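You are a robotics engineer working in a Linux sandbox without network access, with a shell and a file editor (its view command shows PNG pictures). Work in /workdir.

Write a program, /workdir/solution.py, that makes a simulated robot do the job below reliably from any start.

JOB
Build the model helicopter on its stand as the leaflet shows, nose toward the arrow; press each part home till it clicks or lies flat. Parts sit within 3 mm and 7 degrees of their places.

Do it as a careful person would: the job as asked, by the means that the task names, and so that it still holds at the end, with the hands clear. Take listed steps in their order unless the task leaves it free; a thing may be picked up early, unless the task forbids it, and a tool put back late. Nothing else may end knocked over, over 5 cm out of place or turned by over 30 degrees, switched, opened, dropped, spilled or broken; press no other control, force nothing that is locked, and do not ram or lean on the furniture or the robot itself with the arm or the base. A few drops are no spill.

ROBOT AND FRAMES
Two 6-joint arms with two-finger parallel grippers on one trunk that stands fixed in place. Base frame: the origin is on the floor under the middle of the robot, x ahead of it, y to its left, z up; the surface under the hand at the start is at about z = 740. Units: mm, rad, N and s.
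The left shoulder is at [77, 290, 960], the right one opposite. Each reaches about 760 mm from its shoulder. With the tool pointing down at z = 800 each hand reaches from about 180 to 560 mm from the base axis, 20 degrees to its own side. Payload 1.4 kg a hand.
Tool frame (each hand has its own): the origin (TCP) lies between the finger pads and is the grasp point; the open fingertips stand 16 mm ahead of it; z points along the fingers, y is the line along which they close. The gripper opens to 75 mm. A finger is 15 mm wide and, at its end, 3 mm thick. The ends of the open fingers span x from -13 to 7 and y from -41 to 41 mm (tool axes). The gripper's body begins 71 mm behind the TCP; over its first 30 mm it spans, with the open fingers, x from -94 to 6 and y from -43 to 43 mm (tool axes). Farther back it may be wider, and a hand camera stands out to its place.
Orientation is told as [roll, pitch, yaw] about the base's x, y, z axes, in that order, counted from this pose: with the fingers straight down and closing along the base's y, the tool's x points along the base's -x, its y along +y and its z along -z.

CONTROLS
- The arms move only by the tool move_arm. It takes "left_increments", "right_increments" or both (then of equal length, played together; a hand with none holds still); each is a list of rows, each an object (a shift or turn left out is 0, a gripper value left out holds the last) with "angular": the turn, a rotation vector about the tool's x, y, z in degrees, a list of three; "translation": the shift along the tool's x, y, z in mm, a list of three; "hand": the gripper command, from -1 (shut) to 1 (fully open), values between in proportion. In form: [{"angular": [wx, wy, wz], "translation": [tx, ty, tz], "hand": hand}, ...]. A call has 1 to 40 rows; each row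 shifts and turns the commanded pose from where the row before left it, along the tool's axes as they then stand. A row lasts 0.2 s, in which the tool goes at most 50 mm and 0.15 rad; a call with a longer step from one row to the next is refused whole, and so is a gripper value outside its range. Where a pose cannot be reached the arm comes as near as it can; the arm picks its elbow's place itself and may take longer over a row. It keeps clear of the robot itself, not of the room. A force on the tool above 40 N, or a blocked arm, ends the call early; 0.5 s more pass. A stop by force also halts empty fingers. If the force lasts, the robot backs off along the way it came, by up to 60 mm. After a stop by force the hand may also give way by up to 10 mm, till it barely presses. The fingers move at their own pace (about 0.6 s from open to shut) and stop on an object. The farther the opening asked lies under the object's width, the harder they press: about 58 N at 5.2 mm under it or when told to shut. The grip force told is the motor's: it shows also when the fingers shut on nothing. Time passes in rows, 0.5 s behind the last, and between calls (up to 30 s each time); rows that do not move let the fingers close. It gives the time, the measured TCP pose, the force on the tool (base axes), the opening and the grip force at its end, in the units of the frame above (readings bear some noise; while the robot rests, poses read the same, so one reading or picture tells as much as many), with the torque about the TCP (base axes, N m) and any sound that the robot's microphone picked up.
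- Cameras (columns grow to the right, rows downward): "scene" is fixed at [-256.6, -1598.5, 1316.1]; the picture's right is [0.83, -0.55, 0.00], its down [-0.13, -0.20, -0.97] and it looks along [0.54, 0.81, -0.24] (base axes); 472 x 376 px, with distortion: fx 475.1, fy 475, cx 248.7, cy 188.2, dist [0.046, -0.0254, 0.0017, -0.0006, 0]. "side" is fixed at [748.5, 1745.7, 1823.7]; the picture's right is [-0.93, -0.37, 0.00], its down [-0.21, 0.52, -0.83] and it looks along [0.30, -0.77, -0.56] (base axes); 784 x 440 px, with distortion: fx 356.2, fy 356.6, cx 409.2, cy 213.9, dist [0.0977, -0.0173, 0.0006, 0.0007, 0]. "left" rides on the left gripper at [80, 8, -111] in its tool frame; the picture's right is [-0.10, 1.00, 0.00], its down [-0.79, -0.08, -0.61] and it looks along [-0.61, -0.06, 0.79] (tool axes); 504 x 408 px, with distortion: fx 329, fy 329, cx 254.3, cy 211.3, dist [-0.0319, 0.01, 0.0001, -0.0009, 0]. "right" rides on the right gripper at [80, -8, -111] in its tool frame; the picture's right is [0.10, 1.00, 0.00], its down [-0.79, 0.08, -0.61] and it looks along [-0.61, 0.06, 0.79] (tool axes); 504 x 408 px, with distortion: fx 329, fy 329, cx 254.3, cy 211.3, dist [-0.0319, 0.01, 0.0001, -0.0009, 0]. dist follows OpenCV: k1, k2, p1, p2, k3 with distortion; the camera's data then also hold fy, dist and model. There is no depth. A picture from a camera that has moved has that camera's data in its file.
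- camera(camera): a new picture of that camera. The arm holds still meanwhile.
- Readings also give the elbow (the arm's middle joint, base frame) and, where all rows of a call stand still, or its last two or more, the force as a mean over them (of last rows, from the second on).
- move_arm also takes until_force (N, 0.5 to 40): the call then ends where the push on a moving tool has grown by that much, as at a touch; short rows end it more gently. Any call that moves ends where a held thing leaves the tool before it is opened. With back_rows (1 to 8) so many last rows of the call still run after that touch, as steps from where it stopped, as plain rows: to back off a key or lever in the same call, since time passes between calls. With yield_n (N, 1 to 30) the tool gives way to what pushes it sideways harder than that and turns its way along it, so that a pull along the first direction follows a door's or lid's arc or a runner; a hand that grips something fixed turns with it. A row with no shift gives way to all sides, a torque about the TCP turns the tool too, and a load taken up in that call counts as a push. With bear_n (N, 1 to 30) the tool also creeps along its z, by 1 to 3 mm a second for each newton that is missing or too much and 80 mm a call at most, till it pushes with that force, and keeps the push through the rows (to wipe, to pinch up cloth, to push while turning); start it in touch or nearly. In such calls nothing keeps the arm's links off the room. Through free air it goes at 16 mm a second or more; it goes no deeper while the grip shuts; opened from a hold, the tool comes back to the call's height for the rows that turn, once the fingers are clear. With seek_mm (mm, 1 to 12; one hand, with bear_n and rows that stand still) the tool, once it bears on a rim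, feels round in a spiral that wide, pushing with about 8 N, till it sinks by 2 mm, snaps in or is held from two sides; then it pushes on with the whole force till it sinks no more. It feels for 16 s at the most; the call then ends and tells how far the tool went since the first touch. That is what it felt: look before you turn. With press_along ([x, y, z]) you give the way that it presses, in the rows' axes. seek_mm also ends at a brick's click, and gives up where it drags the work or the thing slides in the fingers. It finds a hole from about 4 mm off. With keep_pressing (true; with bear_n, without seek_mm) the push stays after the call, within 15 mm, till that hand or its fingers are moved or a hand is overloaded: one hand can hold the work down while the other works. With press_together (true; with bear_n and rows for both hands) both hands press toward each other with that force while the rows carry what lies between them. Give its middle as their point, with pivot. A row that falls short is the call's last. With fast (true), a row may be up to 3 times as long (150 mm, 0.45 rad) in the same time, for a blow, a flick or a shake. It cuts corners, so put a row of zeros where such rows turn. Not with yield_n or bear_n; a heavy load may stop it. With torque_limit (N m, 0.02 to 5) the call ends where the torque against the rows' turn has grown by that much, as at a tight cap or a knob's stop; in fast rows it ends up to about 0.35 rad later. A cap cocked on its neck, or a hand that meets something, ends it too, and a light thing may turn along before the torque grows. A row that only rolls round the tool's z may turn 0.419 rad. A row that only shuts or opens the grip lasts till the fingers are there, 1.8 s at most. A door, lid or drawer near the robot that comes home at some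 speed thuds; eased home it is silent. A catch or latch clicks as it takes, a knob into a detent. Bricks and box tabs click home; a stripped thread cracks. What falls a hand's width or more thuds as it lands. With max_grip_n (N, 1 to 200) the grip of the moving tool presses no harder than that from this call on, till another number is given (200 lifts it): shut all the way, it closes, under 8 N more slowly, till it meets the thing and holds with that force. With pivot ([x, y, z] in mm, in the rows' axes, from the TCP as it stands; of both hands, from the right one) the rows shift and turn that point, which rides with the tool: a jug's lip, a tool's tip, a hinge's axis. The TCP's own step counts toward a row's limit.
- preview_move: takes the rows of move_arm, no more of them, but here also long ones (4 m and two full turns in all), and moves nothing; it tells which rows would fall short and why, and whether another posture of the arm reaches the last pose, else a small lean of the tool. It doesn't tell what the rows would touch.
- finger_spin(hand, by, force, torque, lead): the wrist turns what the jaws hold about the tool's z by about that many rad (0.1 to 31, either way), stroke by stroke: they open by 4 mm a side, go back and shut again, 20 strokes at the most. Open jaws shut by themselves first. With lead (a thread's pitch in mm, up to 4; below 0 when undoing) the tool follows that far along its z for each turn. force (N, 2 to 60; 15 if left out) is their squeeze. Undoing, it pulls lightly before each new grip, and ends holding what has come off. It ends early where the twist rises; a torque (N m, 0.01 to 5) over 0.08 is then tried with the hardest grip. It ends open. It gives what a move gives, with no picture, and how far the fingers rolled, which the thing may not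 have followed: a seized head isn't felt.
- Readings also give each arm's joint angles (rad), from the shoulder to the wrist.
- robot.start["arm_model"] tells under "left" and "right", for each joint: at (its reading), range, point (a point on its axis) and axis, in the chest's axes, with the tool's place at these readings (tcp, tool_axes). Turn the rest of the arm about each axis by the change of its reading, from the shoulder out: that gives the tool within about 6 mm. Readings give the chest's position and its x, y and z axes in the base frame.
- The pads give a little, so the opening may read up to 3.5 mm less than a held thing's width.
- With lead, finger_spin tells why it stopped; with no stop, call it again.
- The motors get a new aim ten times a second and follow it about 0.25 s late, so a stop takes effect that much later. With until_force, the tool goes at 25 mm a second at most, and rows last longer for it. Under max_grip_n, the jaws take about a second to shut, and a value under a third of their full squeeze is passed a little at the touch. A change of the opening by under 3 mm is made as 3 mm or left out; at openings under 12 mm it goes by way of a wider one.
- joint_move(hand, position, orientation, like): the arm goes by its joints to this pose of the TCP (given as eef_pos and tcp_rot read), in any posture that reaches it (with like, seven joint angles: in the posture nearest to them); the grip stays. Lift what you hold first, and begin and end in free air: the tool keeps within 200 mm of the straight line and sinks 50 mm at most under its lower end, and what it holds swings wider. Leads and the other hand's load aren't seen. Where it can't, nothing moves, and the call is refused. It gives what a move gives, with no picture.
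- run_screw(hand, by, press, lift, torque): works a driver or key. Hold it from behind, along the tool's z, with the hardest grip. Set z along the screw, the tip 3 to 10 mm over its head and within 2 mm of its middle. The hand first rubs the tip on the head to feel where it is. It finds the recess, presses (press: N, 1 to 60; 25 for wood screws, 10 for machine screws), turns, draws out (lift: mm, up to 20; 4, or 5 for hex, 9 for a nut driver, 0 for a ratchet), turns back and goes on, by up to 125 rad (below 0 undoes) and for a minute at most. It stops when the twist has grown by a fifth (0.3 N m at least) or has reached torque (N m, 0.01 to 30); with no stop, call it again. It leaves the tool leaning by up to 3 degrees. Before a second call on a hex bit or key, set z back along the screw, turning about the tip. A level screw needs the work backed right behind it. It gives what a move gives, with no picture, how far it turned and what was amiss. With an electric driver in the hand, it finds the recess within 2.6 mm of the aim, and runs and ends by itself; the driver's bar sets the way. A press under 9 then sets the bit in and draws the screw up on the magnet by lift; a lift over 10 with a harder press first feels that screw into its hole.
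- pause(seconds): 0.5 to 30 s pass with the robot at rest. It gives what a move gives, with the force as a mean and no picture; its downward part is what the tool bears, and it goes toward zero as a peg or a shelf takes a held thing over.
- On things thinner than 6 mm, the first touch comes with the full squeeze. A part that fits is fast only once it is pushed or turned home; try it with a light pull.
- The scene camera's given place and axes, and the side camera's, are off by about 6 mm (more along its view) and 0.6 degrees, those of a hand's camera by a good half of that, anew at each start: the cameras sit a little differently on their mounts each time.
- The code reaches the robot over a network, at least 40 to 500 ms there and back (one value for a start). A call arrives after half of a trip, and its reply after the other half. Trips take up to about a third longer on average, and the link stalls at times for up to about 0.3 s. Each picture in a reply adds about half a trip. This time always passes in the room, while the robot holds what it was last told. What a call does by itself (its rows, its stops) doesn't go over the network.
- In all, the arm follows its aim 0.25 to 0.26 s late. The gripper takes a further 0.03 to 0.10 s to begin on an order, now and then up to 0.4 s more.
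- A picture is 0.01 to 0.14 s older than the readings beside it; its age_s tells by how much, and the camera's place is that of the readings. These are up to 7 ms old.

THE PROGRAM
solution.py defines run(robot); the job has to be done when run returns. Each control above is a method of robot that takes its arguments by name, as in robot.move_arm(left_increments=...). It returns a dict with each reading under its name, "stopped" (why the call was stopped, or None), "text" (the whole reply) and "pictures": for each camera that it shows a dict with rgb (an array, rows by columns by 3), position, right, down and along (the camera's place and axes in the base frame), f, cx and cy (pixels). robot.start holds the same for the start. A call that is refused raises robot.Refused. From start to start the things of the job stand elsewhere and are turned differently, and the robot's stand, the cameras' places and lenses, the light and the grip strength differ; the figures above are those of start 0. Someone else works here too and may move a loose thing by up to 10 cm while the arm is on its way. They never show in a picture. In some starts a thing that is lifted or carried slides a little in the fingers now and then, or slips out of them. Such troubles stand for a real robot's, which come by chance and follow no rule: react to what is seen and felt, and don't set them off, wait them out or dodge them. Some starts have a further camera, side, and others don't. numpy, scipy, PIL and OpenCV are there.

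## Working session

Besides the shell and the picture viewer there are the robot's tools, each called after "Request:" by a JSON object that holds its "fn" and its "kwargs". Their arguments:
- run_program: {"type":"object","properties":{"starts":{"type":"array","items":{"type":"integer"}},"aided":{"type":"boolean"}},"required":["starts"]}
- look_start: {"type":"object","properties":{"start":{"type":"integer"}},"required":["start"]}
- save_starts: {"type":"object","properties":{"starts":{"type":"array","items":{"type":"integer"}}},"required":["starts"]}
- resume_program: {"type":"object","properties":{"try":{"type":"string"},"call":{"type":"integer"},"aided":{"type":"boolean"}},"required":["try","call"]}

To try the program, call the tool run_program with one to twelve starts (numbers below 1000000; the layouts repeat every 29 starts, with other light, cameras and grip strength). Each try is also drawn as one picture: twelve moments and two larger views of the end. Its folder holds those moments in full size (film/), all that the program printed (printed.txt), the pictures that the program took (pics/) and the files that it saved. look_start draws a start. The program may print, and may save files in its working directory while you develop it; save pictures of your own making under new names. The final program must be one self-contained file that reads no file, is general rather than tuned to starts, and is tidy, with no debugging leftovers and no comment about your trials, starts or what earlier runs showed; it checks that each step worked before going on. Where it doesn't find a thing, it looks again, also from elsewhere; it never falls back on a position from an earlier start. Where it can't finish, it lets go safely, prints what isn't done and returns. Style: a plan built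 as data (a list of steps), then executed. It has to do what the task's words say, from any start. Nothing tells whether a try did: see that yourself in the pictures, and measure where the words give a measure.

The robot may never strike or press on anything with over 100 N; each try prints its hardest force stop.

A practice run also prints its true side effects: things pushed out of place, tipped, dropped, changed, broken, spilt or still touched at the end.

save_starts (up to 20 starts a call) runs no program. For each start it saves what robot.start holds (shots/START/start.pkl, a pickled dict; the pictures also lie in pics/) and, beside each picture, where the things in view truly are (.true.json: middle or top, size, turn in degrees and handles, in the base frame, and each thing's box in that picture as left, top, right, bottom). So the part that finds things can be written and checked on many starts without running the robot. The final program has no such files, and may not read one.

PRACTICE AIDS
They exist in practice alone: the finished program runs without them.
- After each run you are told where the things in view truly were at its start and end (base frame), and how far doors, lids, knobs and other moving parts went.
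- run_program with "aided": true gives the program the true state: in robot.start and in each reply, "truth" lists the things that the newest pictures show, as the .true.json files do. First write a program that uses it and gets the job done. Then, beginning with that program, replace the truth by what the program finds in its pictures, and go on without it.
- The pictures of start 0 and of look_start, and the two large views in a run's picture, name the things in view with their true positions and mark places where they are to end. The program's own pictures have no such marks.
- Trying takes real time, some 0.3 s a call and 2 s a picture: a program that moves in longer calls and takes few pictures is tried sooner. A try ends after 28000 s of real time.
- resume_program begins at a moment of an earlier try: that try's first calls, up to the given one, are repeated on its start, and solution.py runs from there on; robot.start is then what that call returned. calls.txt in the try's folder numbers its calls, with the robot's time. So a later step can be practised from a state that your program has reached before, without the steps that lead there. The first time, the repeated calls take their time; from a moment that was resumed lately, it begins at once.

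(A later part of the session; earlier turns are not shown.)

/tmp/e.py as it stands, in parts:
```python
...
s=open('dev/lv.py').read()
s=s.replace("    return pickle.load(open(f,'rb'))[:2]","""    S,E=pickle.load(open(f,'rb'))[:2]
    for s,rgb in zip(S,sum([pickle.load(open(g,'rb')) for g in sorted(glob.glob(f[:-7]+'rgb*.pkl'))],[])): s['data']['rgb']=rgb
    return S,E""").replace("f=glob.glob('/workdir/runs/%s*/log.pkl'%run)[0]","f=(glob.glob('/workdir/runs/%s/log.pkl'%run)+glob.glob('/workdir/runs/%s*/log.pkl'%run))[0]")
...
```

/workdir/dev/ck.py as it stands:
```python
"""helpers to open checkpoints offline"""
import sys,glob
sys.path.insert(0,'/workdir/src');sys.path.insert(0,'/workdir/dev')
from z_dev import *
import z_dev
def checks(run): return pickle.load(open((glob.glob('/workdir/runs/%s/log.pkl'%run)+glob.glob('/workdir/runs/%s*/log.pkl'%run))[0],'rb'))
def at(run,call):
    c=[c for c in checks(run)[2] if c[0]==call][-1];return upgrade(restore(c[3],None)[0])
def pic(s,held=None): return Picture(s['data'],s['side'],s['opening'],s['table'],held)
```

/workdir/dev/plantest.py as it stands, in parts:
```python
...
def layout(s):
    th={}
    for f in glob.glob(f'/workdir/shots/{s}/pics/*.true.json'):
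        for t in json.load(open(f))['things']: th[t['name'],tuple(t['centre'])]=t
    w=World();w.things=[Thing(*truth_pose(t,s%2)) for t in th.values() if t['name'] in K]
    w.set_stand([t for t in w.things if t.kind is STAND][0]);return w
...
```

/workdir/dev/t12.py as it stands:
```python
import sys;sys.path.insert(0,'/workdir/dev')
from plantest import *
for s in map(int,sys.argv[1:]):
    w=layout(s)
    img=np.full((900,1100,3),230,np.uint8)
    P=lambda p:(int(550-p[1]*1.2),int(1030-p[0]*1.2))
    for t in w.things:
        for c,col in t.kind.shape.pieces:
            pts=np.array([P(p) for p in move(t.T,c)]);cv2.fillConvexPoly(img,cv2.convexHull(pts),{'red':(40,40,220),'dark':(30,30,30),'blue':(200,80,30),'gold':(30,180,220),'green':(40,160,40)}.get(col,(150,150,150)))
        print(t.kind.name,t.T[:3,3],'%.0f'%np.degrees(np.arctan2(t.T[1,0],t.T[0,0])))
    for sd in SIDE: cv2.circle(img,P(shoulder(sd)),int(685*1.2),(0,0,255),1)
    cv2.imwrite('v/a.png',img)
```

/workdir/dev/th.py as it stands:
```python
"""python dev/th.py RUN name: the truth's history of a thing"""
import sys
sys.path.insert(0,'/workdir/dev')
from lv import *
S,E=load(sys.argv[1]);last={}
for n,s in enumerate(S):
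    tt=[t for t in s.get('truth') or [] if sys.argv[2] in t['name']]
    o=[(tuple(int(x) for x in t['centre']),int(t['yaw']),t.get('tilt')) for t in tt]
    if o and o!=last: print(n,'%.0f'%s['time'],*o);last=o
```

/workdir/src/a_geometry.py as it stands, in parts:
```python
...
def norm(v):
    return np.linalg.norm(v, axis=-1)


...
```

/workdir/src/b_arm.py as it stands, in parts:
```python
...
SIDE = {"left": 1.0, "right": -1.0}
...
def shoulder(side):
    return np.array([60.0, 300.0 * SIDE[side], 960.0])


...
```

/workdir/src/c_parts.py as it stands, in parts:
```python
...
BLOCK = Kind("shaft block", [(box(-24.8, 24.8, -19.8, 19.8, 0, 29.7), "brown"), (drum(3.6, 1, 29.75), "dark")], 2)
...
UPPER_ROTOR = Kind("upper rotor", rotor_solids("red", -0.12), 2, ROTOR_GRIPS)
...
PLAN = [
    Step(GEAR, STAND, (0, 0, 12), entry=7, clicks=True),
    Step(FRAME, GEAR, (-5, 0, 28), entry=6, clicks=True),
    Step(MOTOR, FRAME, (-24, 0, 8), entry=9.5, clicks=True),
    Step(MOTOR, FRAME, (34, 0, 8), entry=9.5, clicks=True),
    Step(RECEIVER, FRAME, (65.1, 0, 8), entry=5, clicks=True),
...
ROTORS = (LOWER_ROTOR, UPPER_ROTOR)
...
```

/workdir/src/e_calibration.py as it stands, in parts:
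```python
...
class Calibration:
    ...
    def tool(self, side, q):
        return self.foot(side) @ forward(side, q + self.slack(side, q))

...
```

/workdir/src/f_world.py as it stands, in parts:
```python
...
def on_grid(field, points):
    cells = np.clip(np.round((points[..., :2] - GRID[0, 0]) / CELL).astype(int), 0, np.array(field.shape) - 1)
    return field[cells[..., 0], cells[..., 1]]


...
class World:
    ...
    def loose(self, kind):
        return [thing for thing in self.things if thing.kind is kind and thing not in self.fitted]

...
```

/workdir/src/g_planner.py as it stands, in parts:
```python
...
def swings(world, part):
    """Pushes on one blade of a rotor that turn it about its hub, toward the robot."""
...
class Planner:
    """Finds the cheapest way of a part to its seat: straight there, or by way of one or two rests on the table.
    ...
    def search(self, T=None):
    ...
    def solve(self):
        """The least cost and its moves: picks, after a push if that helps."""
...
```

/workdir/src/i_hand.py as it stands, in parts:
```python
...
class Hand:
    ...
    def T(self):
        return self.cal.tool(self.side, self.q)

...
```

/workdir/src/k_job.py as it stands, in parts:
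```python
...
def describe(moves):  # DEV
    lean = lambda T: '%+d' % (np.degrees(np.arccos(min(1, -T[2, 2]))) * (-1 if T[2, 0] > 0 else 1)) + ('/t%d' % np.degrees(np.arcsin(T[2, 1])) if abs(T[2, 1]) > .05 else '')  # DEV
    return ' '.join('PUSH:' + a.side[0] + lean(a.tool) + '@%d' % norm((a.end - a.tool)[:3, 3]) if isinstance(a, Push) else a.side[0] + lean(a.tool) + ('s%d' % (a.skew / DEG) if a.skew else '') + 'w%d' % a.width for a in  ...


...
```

```bash
cd /workdir; python dev/sm.py 034_start28 | cut -c1-260 | head -60; python dev/th.py 034_start28 "upper rotor"; python dev/t12.py 28
```

```text
##### 034_start28
138/62 flybar l+45w15 l+45w15 l-14w15 l-14w15: q0.8
193/78 flybar l+44w14 l-14w15 l-14w15:
212/93 landing gear l-4w29 l-4w29: q0.81
235/107 landing gear l-5w29: |8 L2 s2 SNAP P18 h0.3 R[0.1 -0.2 -0.4 0.1 0.1 0] q 0.74 0.82
276/130 frame l+0w32 l+0w32: q0.85
298/142 frame l+0w31: |2 SNAP P18 h-0.2 R[0.1 0.2 -0.1 -0.2 0 -0] q 0.72 0.78
332/163 motor l+45w18 l-45w18: q0.68
360/178 motor l-44w17: |8 L1 s0 SNAP P13 h-1.2 R[-0.8 -0.6 0 0.6 0.1 -1.4] q 0.75 0.85
400/201 motor l+0w18 l+0w18 l+40w18 l-50w18: q0.86
424/214 motor l+0w17 l+40w18 l-50w18:
447/229 motor l+40w18 l-50w18: q0.74
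476/243 motor l-50w17: |9 L1 s2 SNAP P13 h0.5 R[0.2 -0.9 0 -0.1 0.3 -1.2] q 0.74 0.86
512/263 receiver r+19w15 r+19w15 l-10w21 l-10w21: q0.76
548/281 receiver r+20w15 l-10w21 l-10w21:
568/295 receiver l-10w21 l-10w21: q0.82
607/313 receiver l-9w21: |5 L5 s1 SNAP P18 h-0.4 R[0.4 0.1 -0.1 0.3 -0.1 1.4] q 0.73 0.88
652/341 battery l+4w23 l+4w23: q0.87
685/360 battery l+5w23: |1 P8 h0.5 R[-0.2 0.2 0.3 -0.2 0.3 1.3] q 0.67 0.94
716/379 main shaft r-14/t-14w5 r+0w5 l+45w5 l-59w5: q0.5
750/392 main shaft r-1w5 l+45w5 l-59w5:
772/407 main shaft l+45w5 l-59w5: q0.58
809/424 main shaft l-59w5: |19 s1 SNAP P28 h-1.1 R[-0.1 -0.2 0 0.2 0 -0.8] q 0.74 0.68
861/454 canopy l+50s33w46 l+50w46 l-4w46 l-4w46: q0.74
891/471 canopy l+50w46 l-4w46 l-4w46:
912/485 canopy l-4w46 l-4w46: q0.62
935/499 canopy l-5w45: |8 s2 SNAP P18 h0.6 R[0.3 -0.7 0.5 1 0.4 0.6] q 0.67 0.69
978/525 tail boom l-34/t-34w5 l+55/t55w5 l+29w15 l+29w15: q0.72
1009/538 tail boom l+54/t54w5 l+29w15 l+29w15:
1037/554 tail boom l+29w15 l+29w15: q0.74
1069/568 tail boom l+30w15: {> stopped in row 6 (left hand): the held thing left the tool} {DROPPED} {find tail boom 0.45 0.23 0.15 0.17 0.18 0.07 0.10 0.08 0.08 0.05 [331.6 25.6 748.8]}
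1072/570 tail boom l+44/t-44w5 l-45/t45w5 l+29w15 l+29w15: q0.74
1101/585 tail boom l-45/t45w5 l+29w15 l+29w15:
1128/600 tail boom l+29w15 l+29w15: q0.7
1152/613 tail boom l+29w15: |9 L14
1207/640 tail boom l+30w15: SLID(0.44 0.74 154 [0.4 -7.8 0.1 -1.4 -0.1 1.5])
1214/645 tail boom l+37w15: |9 L1 s2 SNAP P18 h0.6 R[0.4 0.1 -0.2 0.8 0.3 -0.1] q 0.63 0.77
1250/668 swashplate l-14w24 l-14w24: q0.85
1272/681 swashplate l-15w23: |60 s1 P8 h0.8 R[-0.7 -0.6 0 0 -0.3 0.2] q 0.70 0.82
1324/721 lower rotor PUSH:l-35/t-33@69 l+45w17 l+45w17 l+19w17 l+19w17: {pushed [-0.4 -0.2 3.1] None} {find lower rotor 0.16 0.12 0.03 0.07 0.07 0.04 0.11 0.10 0.09 0.11 0.17 0.02 0.04 [682.2 2} {find lower rotor 0.69 0.66 0.18 0.35 0.12 0.22 0.13 0.19 0.15 0.
1381/740 lower rotor l+40w17 l+40w17 l+19w17 l+19w17: q0.83
1406/756 lower rotor l+39w16 l+19w17 l+19w17: {route cost 2.7 0.5}
1437/771 lower rotor l+19w17 l+19w17: q0.82
1455/784 lower rotor l+20w16: |47 s2 P8 h1.7 R[0.7 0.5 -0.2 -1.7 0.1 1.9] q 0.70 0.86
1500/817 spacer l-14w14 l-14w14: q0.76
1525/829 spacer l-15w13: |35 s1 P8 h0.5 R[-0.2 0.9 0 -0.8 -0.6 -0.1] q 0.72 0.85
1570/861 upper rotor: {TROUBLE no way was found to bring the upper rotor to its place} {search upper rotor} {find upper rotor 0.30 0.18 0.13 0.21 0.11 0.09 0.08 0.37 0.23 0.21 0.06 0.06 0.03 0.09 [73}
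1600/861 upper rotor: {TROUBLE no way was found to bring the upper rotor to its place} {search upper rotor} {find upper rotor 0.34 0.15 0.13 0.14 0.09 0.15 0.08 0.29 0.19 0.26 0.00 0.14 0.08 0.08 [72}
1629/874 upper rotor: {TROUBLE no way was found to bring the upper rotor to its place} {search upper rotor} {find upper rotor 0.23 0.13 0.17 0.09 0.15 0.12 0.10 0.26 0.20 0.24 0.02 0.08 0.06 0.05 [73}
1658/886 upper rotor: {TROUBLE no way was found to bring the upper rotor to its place} {search upper rotor} {find upper rotor 0.23 0.13 0.09 0.15 0.11 0.14 0.21 0.18 0.22 0.24 0.01 0.08 0.13 0.05 [74} {find upper rotor 0.25 0.25 0.32 0.17 0.13 0.17 0.09 0.22 0
1719/898 upper rotor: {TROUBLE no way was found to bring the upper rotor to its place}
0 8 ((710, -64, 747), -105, 0)
stand [541. 156. 740.] -90
battery [495. 504. 740.] 149
swashplate [437. -39. 740.] -67
lower rotor [674. 259. 740.] -91
spacer [483.  21. 740.] -87
upper rotor [710. -64. 740.] -105
landing gear [353.  257.  739.9] -60
frame [408. 400. 740.] -164
motor [402.1 127.4 749.1] -25
motor [ 532.7 -123.5  749.1] 147
main shaft [ 542.8 -236.8  770.3] -60
receiver [532. -66. 740.] -92
tail boom [336.3   9.3 748.8] 132
canopy [598. 572. 740.] 125
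flybar [628.  92. 740.] -87
```

```bash
cd /workdir; cat > dev/t22.py <<'E'
import sys;sys.path.insert(0,'/workdir/dev')
from ck import *
np.set_printoptions(precision=1,suppress=True,linewidth=200)
run='034_start28';C=checks(run)[2]
st=[s for s in PLAN if s.kind is UPPER_ROTOR][0]
for call in (62,93,163,379,721,861):
    b=at(run,call);w=b.world;p=w.loose(UPPER_ROTOR)[0]
    c,m=Planner(w,st,p).solve()
    print(call,p.T[:3,3],'%.0f'%np.degrees(np.arctan2(p.T[1,0],p.T[0,0])),'later',p.later,'now %.1f'%c,describe(m),b.early_moves_left[st])
E
OMP_NUM_THREADS=1 python dev/t22.py | cut -c1-200; grep -n "find" runs/034_start28/log.txt | head -16 | cut -c1-150
```

```text
62 [725.1 -67.4 740. ] 72 later None now inf  4
93 [724.6 -67.2 740. ] 72 later inf now inf  4
163 [724.7 -67.5 740. ] 72 later inf now inf  4
379 [724.2 -67.9 740. ] 72 later inf now inf  4
721 [724.6 -68.  740. ] 72 later inf now inf  4
1:   26 find model 0.31 0.34 0.28 0.34 [528.6 171.3 740. ]
2:  138 find frame 0.63 0.63 [422.9 401.  740. ]
3:  138 find landing gear 0.69 0.69 0.06 0.16 0.09 0.08 [368.4 257.3 739.9]
4:  138 find canopy 0.78 0.30 0.16 0.08 [610.5 572.  740. ]
5:  138 find upper rotor 0.60 0.33 0.46 0.27 0.53 0.18 0.30 [726.4 -64.9 740. ]
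6:  138 find lower rotor 0.72 0.64 0.55 0.47 0.41 0.32 0.23 [689.1 259.4 740. ]
7:  138 find shaft block 0.68 0.36 0.35 0.63 0.19 0.13 0.18 0.10 0.05 0.07 0.06 0.05 0.18 [ 636.1 -130.2  740. ]
8:  138 find main shaft 0.15 0.47 0.47 0.23 0.00 0.12 0.13 [ 491.8 -228.1  770.3]
9:  138 find tail boom 0.61 0.20 0.22 0.62 [351.1   7.2 748.8]
10:  138 find battery 0.74 0.74 0.74 0.59 0.11 0.12 [509.4 502.7 740. ]
11:  138 find flybar 0.51 0.12 0.12 0.12 0.09 0.09 0.02 [642.6  89.9 740. ]
12:  138 find motor 0.66 0.48 0.31 0.54 0.39 [415.5 127.  749.1]
13:  138 find motor 0.48 0.27 0.32 0.19 0.17 0.14 0.31 [ 544.9 -125.7  749.1]
14:  138 find receiver 0.64 0.31 0.29 0.64 0.31 [545.6 -67.9 740. ]
15:  138 find swashplate 0.63 [449.7 -41.4 740. ]
16:  138 find spacer 0.57 [496.3  19.6 740. ]Traceback (most recent call last):
  File "/workdir/dev/t22.py", line 7, in <module>
    b=at(run,call);w=b.world;p=w.loose(UPPER_ROTOR)[0]
                               ~~~~~~~~~~~~~~~~~~~~^^^
IndexError: list index out of range
```

View /workdir/v/a.png

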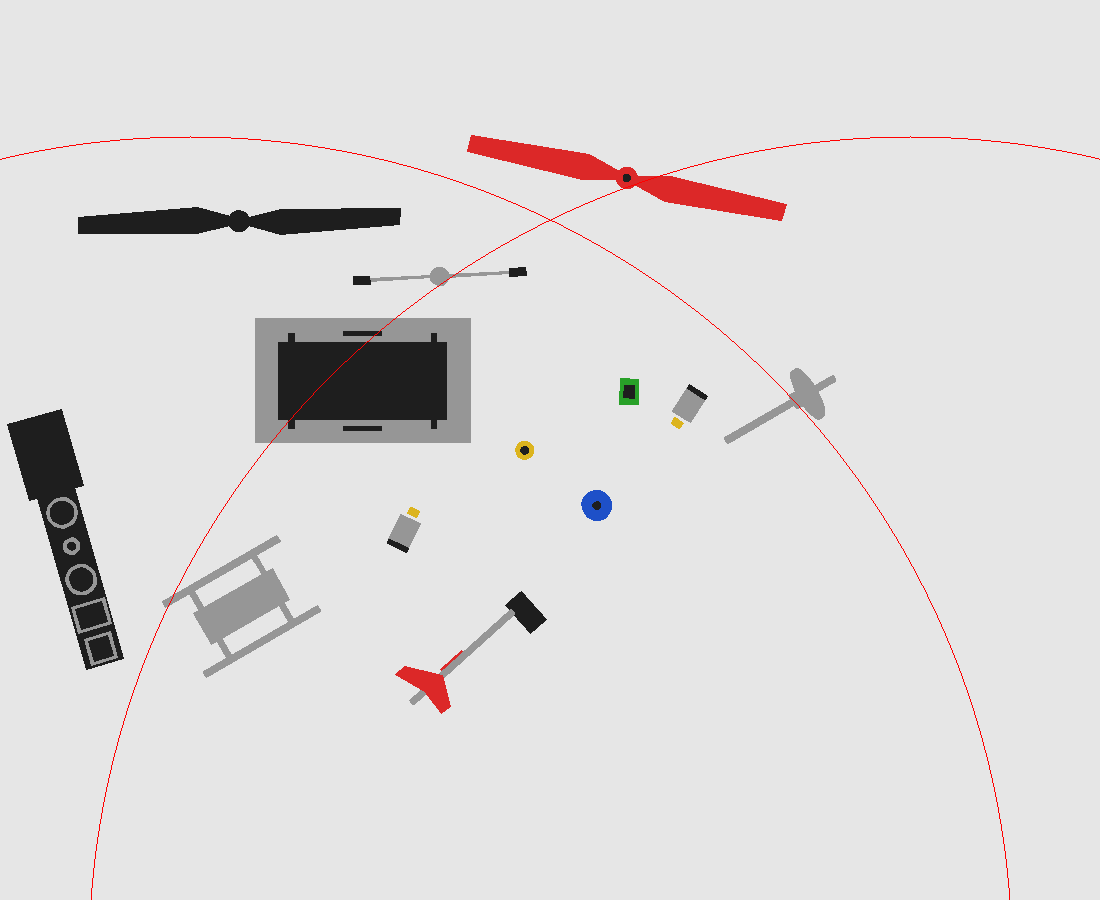

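```bash
cd /workdir; cat > dev/t22.py <<'E'
import sys;sys.path.insert(0,'/workdir/dev')
from ck import *
np.set_printoptions(precision=1,suppress=True,linewidth=200)
run='034_start28';C=checks(run)[2]
st=[s for s in PLAN if s.kind is UPPER_ROTOR][0]
b=at(run,721);w=b.world;p=w.loose(UPPER_ROTOR)[0]
print([(t.kind.name,t.T[:2,3]) for t in w.things if t not in w.fitted])
P=Planner(w,st,p)
for s in swings(w,p):
    print('%.1f'%s.cost,[t.kind.name for t in s.brushed],s.cost<99 and (describe([s]),s.tool[:3,3]),P.search(s.after)[0])
img=np.clip(w.room*4+128,0,255).astype(np.uint8)[::-1,::-1];cv2.imwrite('v/a.png',cv2.resize(img,None,fx=3,fy=3))
print(on_grid(w.room,np.array([[x,-170] for x in range(680,800,10)])))
E
OMP_NUM_THREADS=1 python dev/t22.py | cut -c1-300; python dev/th.py 034_start28 "shaft block"; cat src/b_arm.py | sed -n 1,70p
```

```text
[('stand', array([554.7, 153.3])), ('upper rotor', array([724.6, -68. ])), ('lower rotor', array([689.3, 256.3])), ('shaft block', array([ 635. , -132.6])), ('spacer', array([496.2,  19.1])), ('flybar', array([ 328. , -131.7]))]
inf [] False inf
inf [] False inf
inf [] False inf
inf ['shaft block', 'shaft block', 'shaft block', 'shaft block', 'shaft block'] False 31.28830734656768
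inf ['shaft block', 'shaft block', 'shaft block', 'shaft block', 'shaft block'] False 34.33046596125209
inf ['shaft block', 'shaft block', 'shaft block', 'shaft block'] False 47.18924590555112
[153.  143.2 133.4 123.7 114.  104.4  94.9  85.4  76.2  67.1  58.3  50. ]
9 50 ((622, -130, 755), -90, 0)
from a_geometry import *
# ---------------------------------------------------------------- the arms

SIDE = {"left": 1.0, "right": -1.0}
FINGERS_DOWN = np.diag([-1.0, 1.0, -1.0])
JOINT_LOW = np.array([-2.58, -1.53, 0.35, -1.53, 0.1, -2.05])
JOINT_HIGH = np.array([3.01, 2.05, 3.05, 1.53, 3.0, 2.05])
UPPER_ARM, FOREARM, WRIST, WRIST_TO_TCP = 264.0, np.array([245.0, 0, 60.0]), 74.0, np.array([44.0, 0, 166.3])
CAMERA_MOUNT = {"left": twist([-0.4959, -0.5483, 1.603, 80.1, 8.2, -110.8]),
                "right": twist([-0.5327, -0.4844, 1.4168, 80.4, -7.9, -112.2])}


def shoulder(side):
    return np.array([60.0, 300.0 * SIDE[side], 960.0])


def chain(side, q):
    """The tool's pose, and a point on each joint's axis with that axis."""
    s = SIDE[side]
    A = rz(-s * q[0])
    B = A @ ry(q[1] + q[2] + q[3] - np.pi)
    C = B @ rx(s * (q[4] - np.pi / 2))
    R = C @ rz(s * q[5]) @ FINGERS_DOWN
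    links = [shoulder(side), 20 * A[:, 0], UPPER_ARM * A @ ry(q[1])[:, 2], A @ ry(q[1] + q[2] - np.pi / 2) @ FOREARM,
             -WRIST * B[:, 2], np.zeros(3)]
    points = np.cumsum(links, axis=0)
    axes = np.array([-s * UP, A[:, 1], A[:, 1], A[:, 1], s * B[:, 0], s * C[:, 2]])
    return pose(R, points[-1] + R @ WRIST_TO_TCP), points, axes


def forward(side, q):
    return chain(side, q)[0]


def backward(side, T):
    """Joint angles for tool poses (any number at once), and how far each set is inside its limits."""
    s, R = SIDE[side], T[..., :3, :3]
    x, y, z = np.moveaxis(T[..., :3, 3] - R @ WRIST_TO_TCP - shoulder(side), -1, 0)
    a = np.arctan2(y, x)
    M = R @ FINGERS_DOWN
    ahead, aside = (np.cos(a)[..., None] * M[..., 0, :] + np.sin(a)[..., None] * M[..., 1, :],
                    np.cos(a)[..., None] * M[..., 1, :] - np.sin(a)[..., None] * M[..., 0, :])
    b = np.arctan2(ahead[..., 2], M[..., 2, 2])
    r, z, fore = np.hypot(x, y) - 20 + WRIST * np.sin(b), z + WRIST * np.cos(b), norm(FOREARM)
    k = (r * r + z * z - UPPER_ARM ** 2 - fore ** 2) / (2 * UPPER_ARM * fore)
    bend = np.arccos(np.clip(k, -1, 1))
    q2 = np.arctan2(r, z) - np.arctan2(fore * np.sin(bend), UPPER_ARM + fore * np.cos(bend))
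    q3 = bend + np.arctan2(FOREARM[2], FOREARM[0])
    q = np.stack([-s * a, q2, q3, b + np.pi - q2 - q3, np.pi / 2 - s * np.arcsin(np.clip(aside[..., 2], -1, 1)),
                  s * np.arctan2(aside[..., 0], aside[..., 1])], -1)
    return q, np.minimum(np.minimum(q - JOINT_LOW, JOINT_HIGH - q).min(-1), 2 * (0.97 - k))


def within_limits(q):
    return np.clip(q, JOINT_LOW + (0.02, 0.02, 0.12, 0.02, 0.02, 0.02), JOINT_HIGH - 0.02)


def wrist_corners(side, tools):
    """The outline from above of the wrist's housing, for any number of tool poses."""
    middle = tools[..., :3, 3] - tools[..., :3, :3] @ WRIST_TO_TCP
    out = unit((middle - shoulder(side)) * (1, 1, 0))
    return np.stack([middle + a * out + b * np.cross(UP, out) for a in (0, 90) for b in (-48, 48)], -2)


def weight_on_joints(q):
    """The arm's own weight on each joint, in proportion."""
    _, upper, fore, hand, lean, _ = np.moveaxis(q, -1, 0)
    hand = upper + fore + hand - np.pi
    fore = np.cos(upper + fore - np.pi / 2 - 0.24) - 0.3 * np.sin(hand)
    return np.stack([0 * fore, np.sin(upper) + 0.6 * fore, fore, -np.sin(hand), -np.cos(hand) * np.cos(lean), 0 * fore], -1)
```

```bash
cd /workdir; for r in 02 03; do python dev/sm.py $r 2>/dev/null | awk '/^#####/{n=$2} /rotor/&&/w20|w19|w18|missed/{print n, $0}' | cut -c1-250; done | head -20; python dev/sm.py 034_start41 "upper rotor" | cut -c1-230; python dev/th.py 034_start41 "shaft block";  python dev/th.py 034_start41 "upper rotor"
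```

```text
023_start2 1086/522 lower rotor l+45w17 l+45w17: down [0.2 0 8.9] None [0.6 0.2 0.2] {missed [0.2 0 8.9] 28.4 [0.6 0.2 0.2]} {not there} {find lower rotor 0.23 0.09 0.08 0.07 0.04 [663.6 161.9 740]} {find lower rotor 0.39 0.26 0.19 0.42 0.16 0.27 0.2
025_start12 315/119 upper rotor SW:l-45/t43 r+45w20 r+45w20 l-10w17 l-10w17: {swung [-3.4 1 -1.3] None} {find upper rotor 0.57 0.33 0.19 0.25 0.16 0.17 0.13 [655.7 -99.6 740]}
025_start12 356/132 upper rotor l+45w20 l+45w20 l-10w17 l-10w17: q0.51
025_start12 394/145 upper rotor l+45w19 l-10w17 l-10w17:
030_start12 315/107 upper rotor PUSH:l+54/t53@114 r+45w20 r+45w20 l-10w17 l-10w17: {pushed [-3.3 -1.8 3] None} {find upper rotor 0.03 0.08 0.02 0.06 0.01 0.04 0.02 0.06 0.06 [618.2 -39.6 740]} {search upper rotor} {find upper rotor 0.13 0.09 0.05 0.0
030_start12 437/121 upper rotor r+45w20 r+45w20 l-10w17 l-10w17: {> stopped in row 1 (right hand): the held thing left the tool} {missed [-2.9 -1.4 -5.6] 0.0 [0.6 0.3 0.4]} {wide None 0.74}
030_start12 484/162 upper rotor r+45w20 r+45w20 l-10w17 l-10w17: {wide None 0.79} down [15.7 12.1 -5.1] None [-2.1 -0.5 6.3] {missed [17.1 12.5 -3.3] 32.5 [-1.8 -0.2 9.2]} {not there} {find None None} {find upper rotor 0.04 0.03 0.09 0.10 0.05 0.09 0
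031_start27 991/480 lower rotor PUSH:l+40/t39@141 l+40w20 l+40w20 r+4w17 r+4w17: {route cost 6.33 0.5} {pushed [-1.8 -3.3 1.6] None} {find lower rotor 0.57 0.57 0.13 0.25 0.16 0.23 0.21 0.10 0.12 0.12 0.06 0.09 [650.5 -44.3 }
031_start27 1038/494 lower rotor l+40w20 l+40w20 r+4w17 r+4w17: {missed [0 0 -0.7] 0.8 [0.4 -0.1 0.1]} {not there} {find lower rotor 0.07 0.07 0.13 0.12 0.43 0.32 0.13 0.13 0.19 0.18 [643.7 -55.5 748.6]}
034_start41 218/99 upper rotor PUSH:l+54/t53@114 r+45w20 r+45w20 l-10w17 l-10w17: {pushed [-1.4 -2.4 -1.4] None} {find upper rotor 0.46 0.45 0.19 0.16 0.09 0.11 0.15 0.13 0.15 0.02 0.14 0.11 0.01 [635.5 -}
034_start41 2212/955 upper rotor r+4w17 r+4w17 l-10w17 l-10w17: down [-1.6 -0.6 -22.8] None [1.8 0.5 6.2] {missed [-1.7 -0.3 -23.1] 27.9 [1.3 0.3 2.9]}
034_start41 2242/969 upper rotor r+10w20 r+10w20 l-10w17 l-10w17: down [-0.9 0.1 -22.8] None [1.2 0.3 7.1] {missed [-0.9 0.2 -23.1] 31.0 [-0.7 -0.2 3.8]}
034_start41 2259/982 upper rotor r+25w17 r+25w17 l-10w17 l-10w17: down [-5.5 -2 -23.5] None [-2.8 -1.3 6.2] {missed [-5.5 -2.1 -23.8] 28.8 [-2 -1 4.1]}
034_start41 2279/994 upper rotor r+29w20 r+29w20 l-10w17 l-10w17: {missed [10 4.3 4.6] 30.1 [-2.3 -0.8 3.8]}
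034_start41 2304/1012 upper rotor r+14w20 r+14w20 l-10w17 l-10w17: q0.84
034_start41 2326/1026 upper rotor r+14w19 l-10w17 l-10w17:
##### 034_start41
218/99 upper rotor PUSH:l+54/t53@114 r+45w20 r+45w20 l-10w17 l-10w17: {pushed [-1.4 -2.4 -1.4] None} {find upper rotor 0.46 0.45 0.19 0.16 0.09 0.11 0.15 0.13 0.15 0.02 0.14 0.11 0.01 [635.5 -}
272/119 frame l-10w13 l-10w13: q0.65
317/131 frame l-9w12: |2 SNAP P18 h-0.1 R[-0.3 -0.2 -0.3 -0.1 -0.1 0.2] q 0.64 0.69
348/152 motor r-40w18 r+50w18 l+0w18 l+0w18: q0.78
399/172 motor r+49w17 l+0w18 l+0w18:
423/186 motor l+0w18 l+0w18: q0.53
469/200 motor l+0w17: |3 s1 SNAP P13 h0.0 R[-0.4 -0.5 0 -0.2 0.2 0.6] q 0.59 0.58
498/220 motor r+0w18 r+0w18 l+45w18 l-45w18: {not there} {find motor 0.48 0.24 0.10 0.06 0.13 0.10 0.09 0.06 0.06 [548.9 -355.3 749.1]}
530/223 motor r+45w18 r-45w18 l+0w18 l+0w18: q0.77
570/235 motor r-44w17 l+0w18 l+0w18:
593/248 motor l+0w18 l+0w18: q0.53
642/264 motor l+0w17: |9 L2 s1 SNAP P18 h-0.8 R[-3.2 -2.1 0 -0.8 -1.2 2.8] q 0.59 0.59
682/287 receiver r+0w21 r+0w21 l+14w21 l+14w21: q0.89
724/300 receiver r+0w21 l+14w21 l+14w21:
746/314 receiver l+14w21 l+14w21: q0.66
794/329 receiver l+15w21: |5 L4 s1 SNAP P18 h-0.3 R[0 0.8 -0.9 -1.4 -0.2 1.5] q 0.63 0.75
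840/356 battery l+40w23 l+40w23 l+0w23 l+0w23: q0.86
881/371 battery l+39w23 l+0w23 l+0w23:
906/387 battery l+0w23 l+0w23: q0.84
940/400 battery l+0w23: |8 L12 s3 P28 h2.2 R[0.1 0.2 -0.3 -1.5 0.3 2.1] q 0.63 0.95
1006/436 main shaft l+0w5 l+0w5 l+45w5 l-59w5: q0.39
1043/448 main shaft l+0w4 l+45w5 l-59w5:
1066/461 main shaft l+45w5 l-59w5: q0.74
1113/476 main shaft l-59w4: |19 s0 SNAP P23 h-1.3 R[0.1 -0.5 0 0 -0.2 0.7] q 0.68 0.63
1164/505 canopy l+0w46 l+0w46: q0.44
1200/518 canopy l+0w45: |11 s2 SNAP P18 h0.1 R[0.6 -1.1 -0.5 1.5 0.7 1.2] q 0.60 0.61
1236/543 upper rotor PUSH:r+29/t-29@55 r+40w17 r+40w17 l-10w17 l-10w17: {pushed [-7.3 0.3 -2.7] None} {find upper rotor 0.11 0.04 0.09 0.09 0.07 0.08 0.02 [585.1 -88.1 753.6]} {find upper rotor 0.15 0.12 0.18 0.12 0.10 0.14 0.14 0
1333/563 tail boom r-14w15 r-14w15 l+19w15 l+19w15: {not there} {find tail boom 0.40 0.08 0.08 0.03 0.20 0.06 0.14 0.23 0.25 0.07 0.10 0.18 0.07 0.03 [516.}
1363/578 flybar r+45w15 r+45w15 l-14w15 l-14w15: {not there} {find None None} {find flybar 0.11 0.14 0.16 0.14 0.09 0.13 0.03 [550.5 9.3 740]} {find flybar 0.20 0.09 0.11 0.14 0.11 0.10 0.06 0.15 0.14 0.10 0.07 0.18 0.10 0.10 [550
1644/587 tail boom r-44/t-44w5 r+45/t45w5 l+19w15 l+19w15: q0.59
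1689/670 tail boom r+44/t43w4 l+19w15 l+19w15:
1713/685 upper rotor PUSH:r+19/t12@137 r+40w17 r+40w17 l-10w17 l-10w17: {pushed [-1.7 0 2.3] None} {find upper rotor 0.04 [475.2 -163.2 753.6]} {find upper rotor 0.20 0.09 0.10 0.09 0.14 0.10 0.09 0.06 0.08 0.09 0.08 0.08 0.10 0.1
1772/704 flybar r+29w15 r+29w15 l-14w15 l-14w15: q0.69
1800/718 flybar r+29w14 l-14w15 l-14w15:
1824/733 tail boom l+19w15 l+19w15: q0.8
1859/747 tail boom l+20w15: |8 L5 s1 SNAP P18 h-0.5 {> stopped in row 3 (left hand): the held thing left the tool} R[-0.7 0.3 0 -1.6 -0.4 1.4] q 0.59 0.77
1906/775 swashplate l+14w24 l+14w24: q0.83
1936/790 swashplate l+15w22: |61 s0 P8 h0.2 R[0.3 0.5 0 0.1 0.5 -0.6] q 0.63 0.86
1990/829 lower rotor PUSH:l+29/t-29@91 l+40w17 l+40w17 l+14w17 l+14w17: {pushed [-1.7 -2.1 1.6] None} {find lower rotor 0.14 0.11 0.06 0.07 0.03 0.10 0.06 0.07 0.02 0.01 [557.9 339.9 740]} {find lower rotor 0.27 0.06 0.44 0.11 0.0
2034/846 lower rotor l+29w17 l+29w17: q0.81
2059/859 lower rotor l+30w16 l+14w17 l+14w17:
2082/874 lower rotor l+14w17 l+14w17: q0.75
2102/886 lower rotor l+14w16: |49 s1 P8 h1.4 R[-1.1 0.6 0 -1.3 0.2 1.3] q 0.61 0.78
2149/918 spacer l+14w14 l+14w14: q0.42
2173/930 spacer l+14w13: |35 s1 P8 h0.8 R[1.1 0 0 -0.5 -0.2 0.4] q 0.64 0.74
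2212/955 upper rotor r+4w17 r+4w17 l-10w17 l-10w17: down [-1.6 -0.6 -22.8] None [1.8 0.5 6.2] {missed [-1.7 -0.3 -23.1] 27.9 [1.3 0.3 2.9]}
2242/969 upper rotor r+10w20 r+10w20 l-10w17 l-10w17: down [-0.9 0.1 -22.8] None [1.2 0.3 7.1] {missed [-0.9 0.2 -23.1] 31.0 [-0.7 -0.2 3.8]}
2259/982 upper rotor r+25w17 r+25w17 l-10w17 l-10w17: down [-5.5 -2 -23.5] None [-2.8 -1.3 6.2] {missed [-5.5 -2.1 -23.8] 28.8 [-2 -1 4.1]}
2279/994 upper rotor r+29w20 r+29w20 l-10w17 l-10w17: {missed [10 4.3 4.6] 30.1 [-2.3 -0.8 3.8]}
2304/1012 upper rotor r+14w20 r+14w20 l-10w17 l-10w17: q0.84
2326/1026 upper rotor r+14w19 l-10w17 l-10w17:
2347/1041 upper rotor l-10w17 l-10w17: q0.61
2380/1056 upper rotor l-10w16: |18 s1 P8 h0.8 R[-0.8 1.9 0.4 -1.2 -0.4 2.8] q 0.59 0.73
2415/1081 flybar l-14w15 l-14w15: q0.63
2436/1093 flybar l-14w14: |2 s2 SNAP P18 h-0.6 R[-0.2 1.1 -1 -0.7 0.1 1] q 0.59 0.75
9 49 ((622, -130, 755), -90, 0)
32 272 ((622, -130, 755), -89, 0)
107 1291 ((563, -143, 755), -77, 0)
159 1760 ((514, -108, 755), -158, 0)
213 2304 ((481, -107, 755), -175, 0)
0 8 ((706, -52, 747), -89, 0)
32 272 ((639, -86, 747), -59, 0)
107 1291 ((586, -90, 747), -80, 0)
159 1760 ((597, -112, 747), -161, 0)
216 2324 ((599, -115, 747), -163, 0)
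217 2332 ((360, -31, 794), -121, 7)
218 2335 ((357, -8, 764), -118, 6)
219 2347 ((355, -6, 747), -117, 0)
222 2378 ((355, -6, 747), -121, 1)
223 2385 ((521, 166, 949), -113, 1)
224 2387 ((526, 140, 922), -116, 1)
225 2415 ((525, 140, 883), -116, 0)
231 2474 ((524, 140, 883), -116, 0)
```

```bash
cd /workdir; cat > dev/rot.py <<'E'
import sys;sys.path.insert(0,'/workdir/dev')
from plantest import *
for s in range(29):
    w=layout(s);o=[]
    for k in ROTORS:
        for t in w.loose(k):
            d={sd:(t.T[:3,3]-shoulder(sd))[:2] for sd in SIDE};sd=min(d,key=lambda a:norm(d[a]))
            ang=(np.degrees(np.arctan2(t.T[1,0],t.T[0,0])-np.arctan2(d[sd][1],d[sd][0]))+90)%180-90
            bl=[norm((b.T-t.T)[:2,3]) for b in w.loose(BLOCK)]
            o.append('%s (%d,%d) r=%d ang=%+d blk=%s'%(k.name[:1],*t.T[:2,3],norm(d[sd]),ang,'%d'%bl[0] if bl else '?'))
    print(s,' | '.join(o))
E
OMP_NUM_THREADS=1 python dev/rot.py
```

```text
0 l (628,119) r=596 ang=-75 blk=402 | u (649,-174) r=602 ang=+74 blk=131
1 l (627,225) r=571 ang=-82 blk=? | u (643,-89) r=620 ang=+71 blk=?
2 l (627,175) r=580 ang=-77 blk=408 | u (644,-117) r=612 ang=+70 blk=133
3 l (621,51) r=613 ang=-62 blk=384 | u (662,-251) r=603 ang=+84 blk=119
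4 l (633,117) r=601 ang=-71 blk=401 | u (651,-167) r=605 ang=+77 blk=137
5 l (677,75) r=656 ang=-69 blk=408 | u (717,-217) r=662 ang=+88 blk=147
6 l (677,225) r=621 ang=-83 blk=? | u (700,-105) r=669 ang=+68 blk=?
7 l (621,115) r=590 ang=-69 blk=? | u (473,-373) r=419 ang=-84 blk=?
8 l (627,125) r=593 ang=-72 blk=408 | u (315,-2) r=392 ang=+58 blk=378
9 l (626,58) r=615 ang=-63 blk=? | u (653,-320) r=593 ang=-79 blk=?
10 l (627,75) r=610 ang=-68 blk=408 | u (665,-253) r=606 ang=-80 blk=120
11 l (618,142) r=579 ang=-74 blk=424 | u (664,-141) r=624 ang=+88 blk=166
12 l (677,275) r=617 ang=-87 blk=408 | u (706,-52) r=691 ang=+69 blk=114
13 l (621,34) r=620 ang=-65 blk=416 | u (657,-330) r=597 ang=-76 blk=98
14 l (627,-75) r=610 ang=+68 blk=408 | u (668,-395) r=615 ang=+80 blk=128
15 l (623,153) r=581 ang=-80 blk=435 | u (661,-194) r=610 ang=+84 blk=123
16 l (628,138) r=590 ang=-71 blk=398 | u (661,-192) r=610 ang=+87 blk=137
17 l (677,125) r=641 ang=-74 blk=408 | u (715,-198) r=662 ang=+73 blk=123
18 l (630,186) r=581 ang=-77 blk=469 | u (652,-200) r=600 ang=+79 blk=113
19 l (677,75) r=656 ang=-69 blk=408 | u (685,-246) r=627 ang=+88 blk=105
20 l (672,242) r=614 ang=-87 blk=? | u (679,-107) r=648 ang=-19 blk=?
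21 l (617,17) r=624 ang=-64 blk=375 | u (668,-278) r=608 ang=+88 blk=125
22 l (676,129) r=639 ang=-78 blk=? | u (678,-216) r=623 ang=-8 blk=?
23 l (627,125) r=593 ang=-72 blk=? | u (655,-203) r=602 ang=+89 blk=?
24 l (627,25) r=630 ang=-64 blk=408 | u (653,-305) r=593 ang=-84 blk=110
25 l (628,123) r=594 ang=-70 blk=? | u (641,-169) r=595 ang=+80 blk=?
26 l (621,145) r=582 ang=-73 blk=427 | u (646,-161) r=602 ang=+77 blk=140
27 l (677,-25) r=675 ang=+65 blk=? | u (696,-346) r=637 ang=-88 blk=?
28 l (674,259) r=615 ang=-87 blk=? | u (710,-64) r=691 ang=+55 blk=?
```

```bash
cd /workdir; sed -n '/^def lifted/,/^def inv/p' src/a_geometry.py; python dev/th.py 031_start27 "lower rotor"; python - <<'E'
import sys;sys.path.insert(0,'src')
from c_parts import *
np.set_printoptions(precision=2,suppress=True)
for k in ROTORS:
    for r,p in k.any_rests: print(k.name,r[2,:3],r[2,3],np.degrees(np.arccos(r[2,2])))
E
grep -n "skew" src/*.py | grep -v g_planner | cut -c1-170
```

```text
def lifted(T, height):
    return shift(0, 0, height) @ T


def backed(tool, rise):
    """Tool poses raised along a way that draws the open fingers straight off what lies between them."""
    way, raised = UP - tool[..., 2:3, 1] * tool[..., :3, 1], np.array(tool)
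    raised[..., :3, 3] += rise * way / way[..., 2:]
    return raised


def inv(T):
0 6 ((677, -25, 747), -90, 0)
80 1038 ((656, -39, 747), -39, 0)
82 1063 ((657, -45, 751), -42, 83)
83 1067 ((655, -47, 750), -42, 75)
lower rotor [0. 0. 1.] 740.0 0.0
lower rotor [-0.  0. -1.] 753.65 180.0
lower rotor [ 0.01 -0.97  0.25] 748.5751858520769 75.64494780282776
upper rotor [0. 0. 1.] 740.0 0.0
upper rotor [-0.  0. -1.] 753.65 180.0
upper rotor [ 0.02 -0.98  0.21] 748.6373745190738 77.81474485481124
src/h_sight.py:112:        if abs(picture.opening - pick.width + 1) > 3.5 + 25 * abs(pick.skew):
src/h_sight.py:116:        in_jaws = carry(pick.grip, spread([1.5, 4, 1.5], [2.5, 0.4, 2.5])) + on_table(resting, 20 * abs(pick.skew), 0)
src/h_sight.py:117:        cov += on_table(resting, 1.5 + 200 * abs(pick.skew), 1.5) + spread(40 * abs(pick.tool[2, 1]) / pick.width, 0.3)
src/k_job.py:401:    return ' '.join('PUSH:' + a.side[0] + lean(a.tool) + '@%d' % norm((a.end - a.tool)[:3, 3]) if isinstance(a, Push) else a.side[0] + lean(a.tool) + ('s
```

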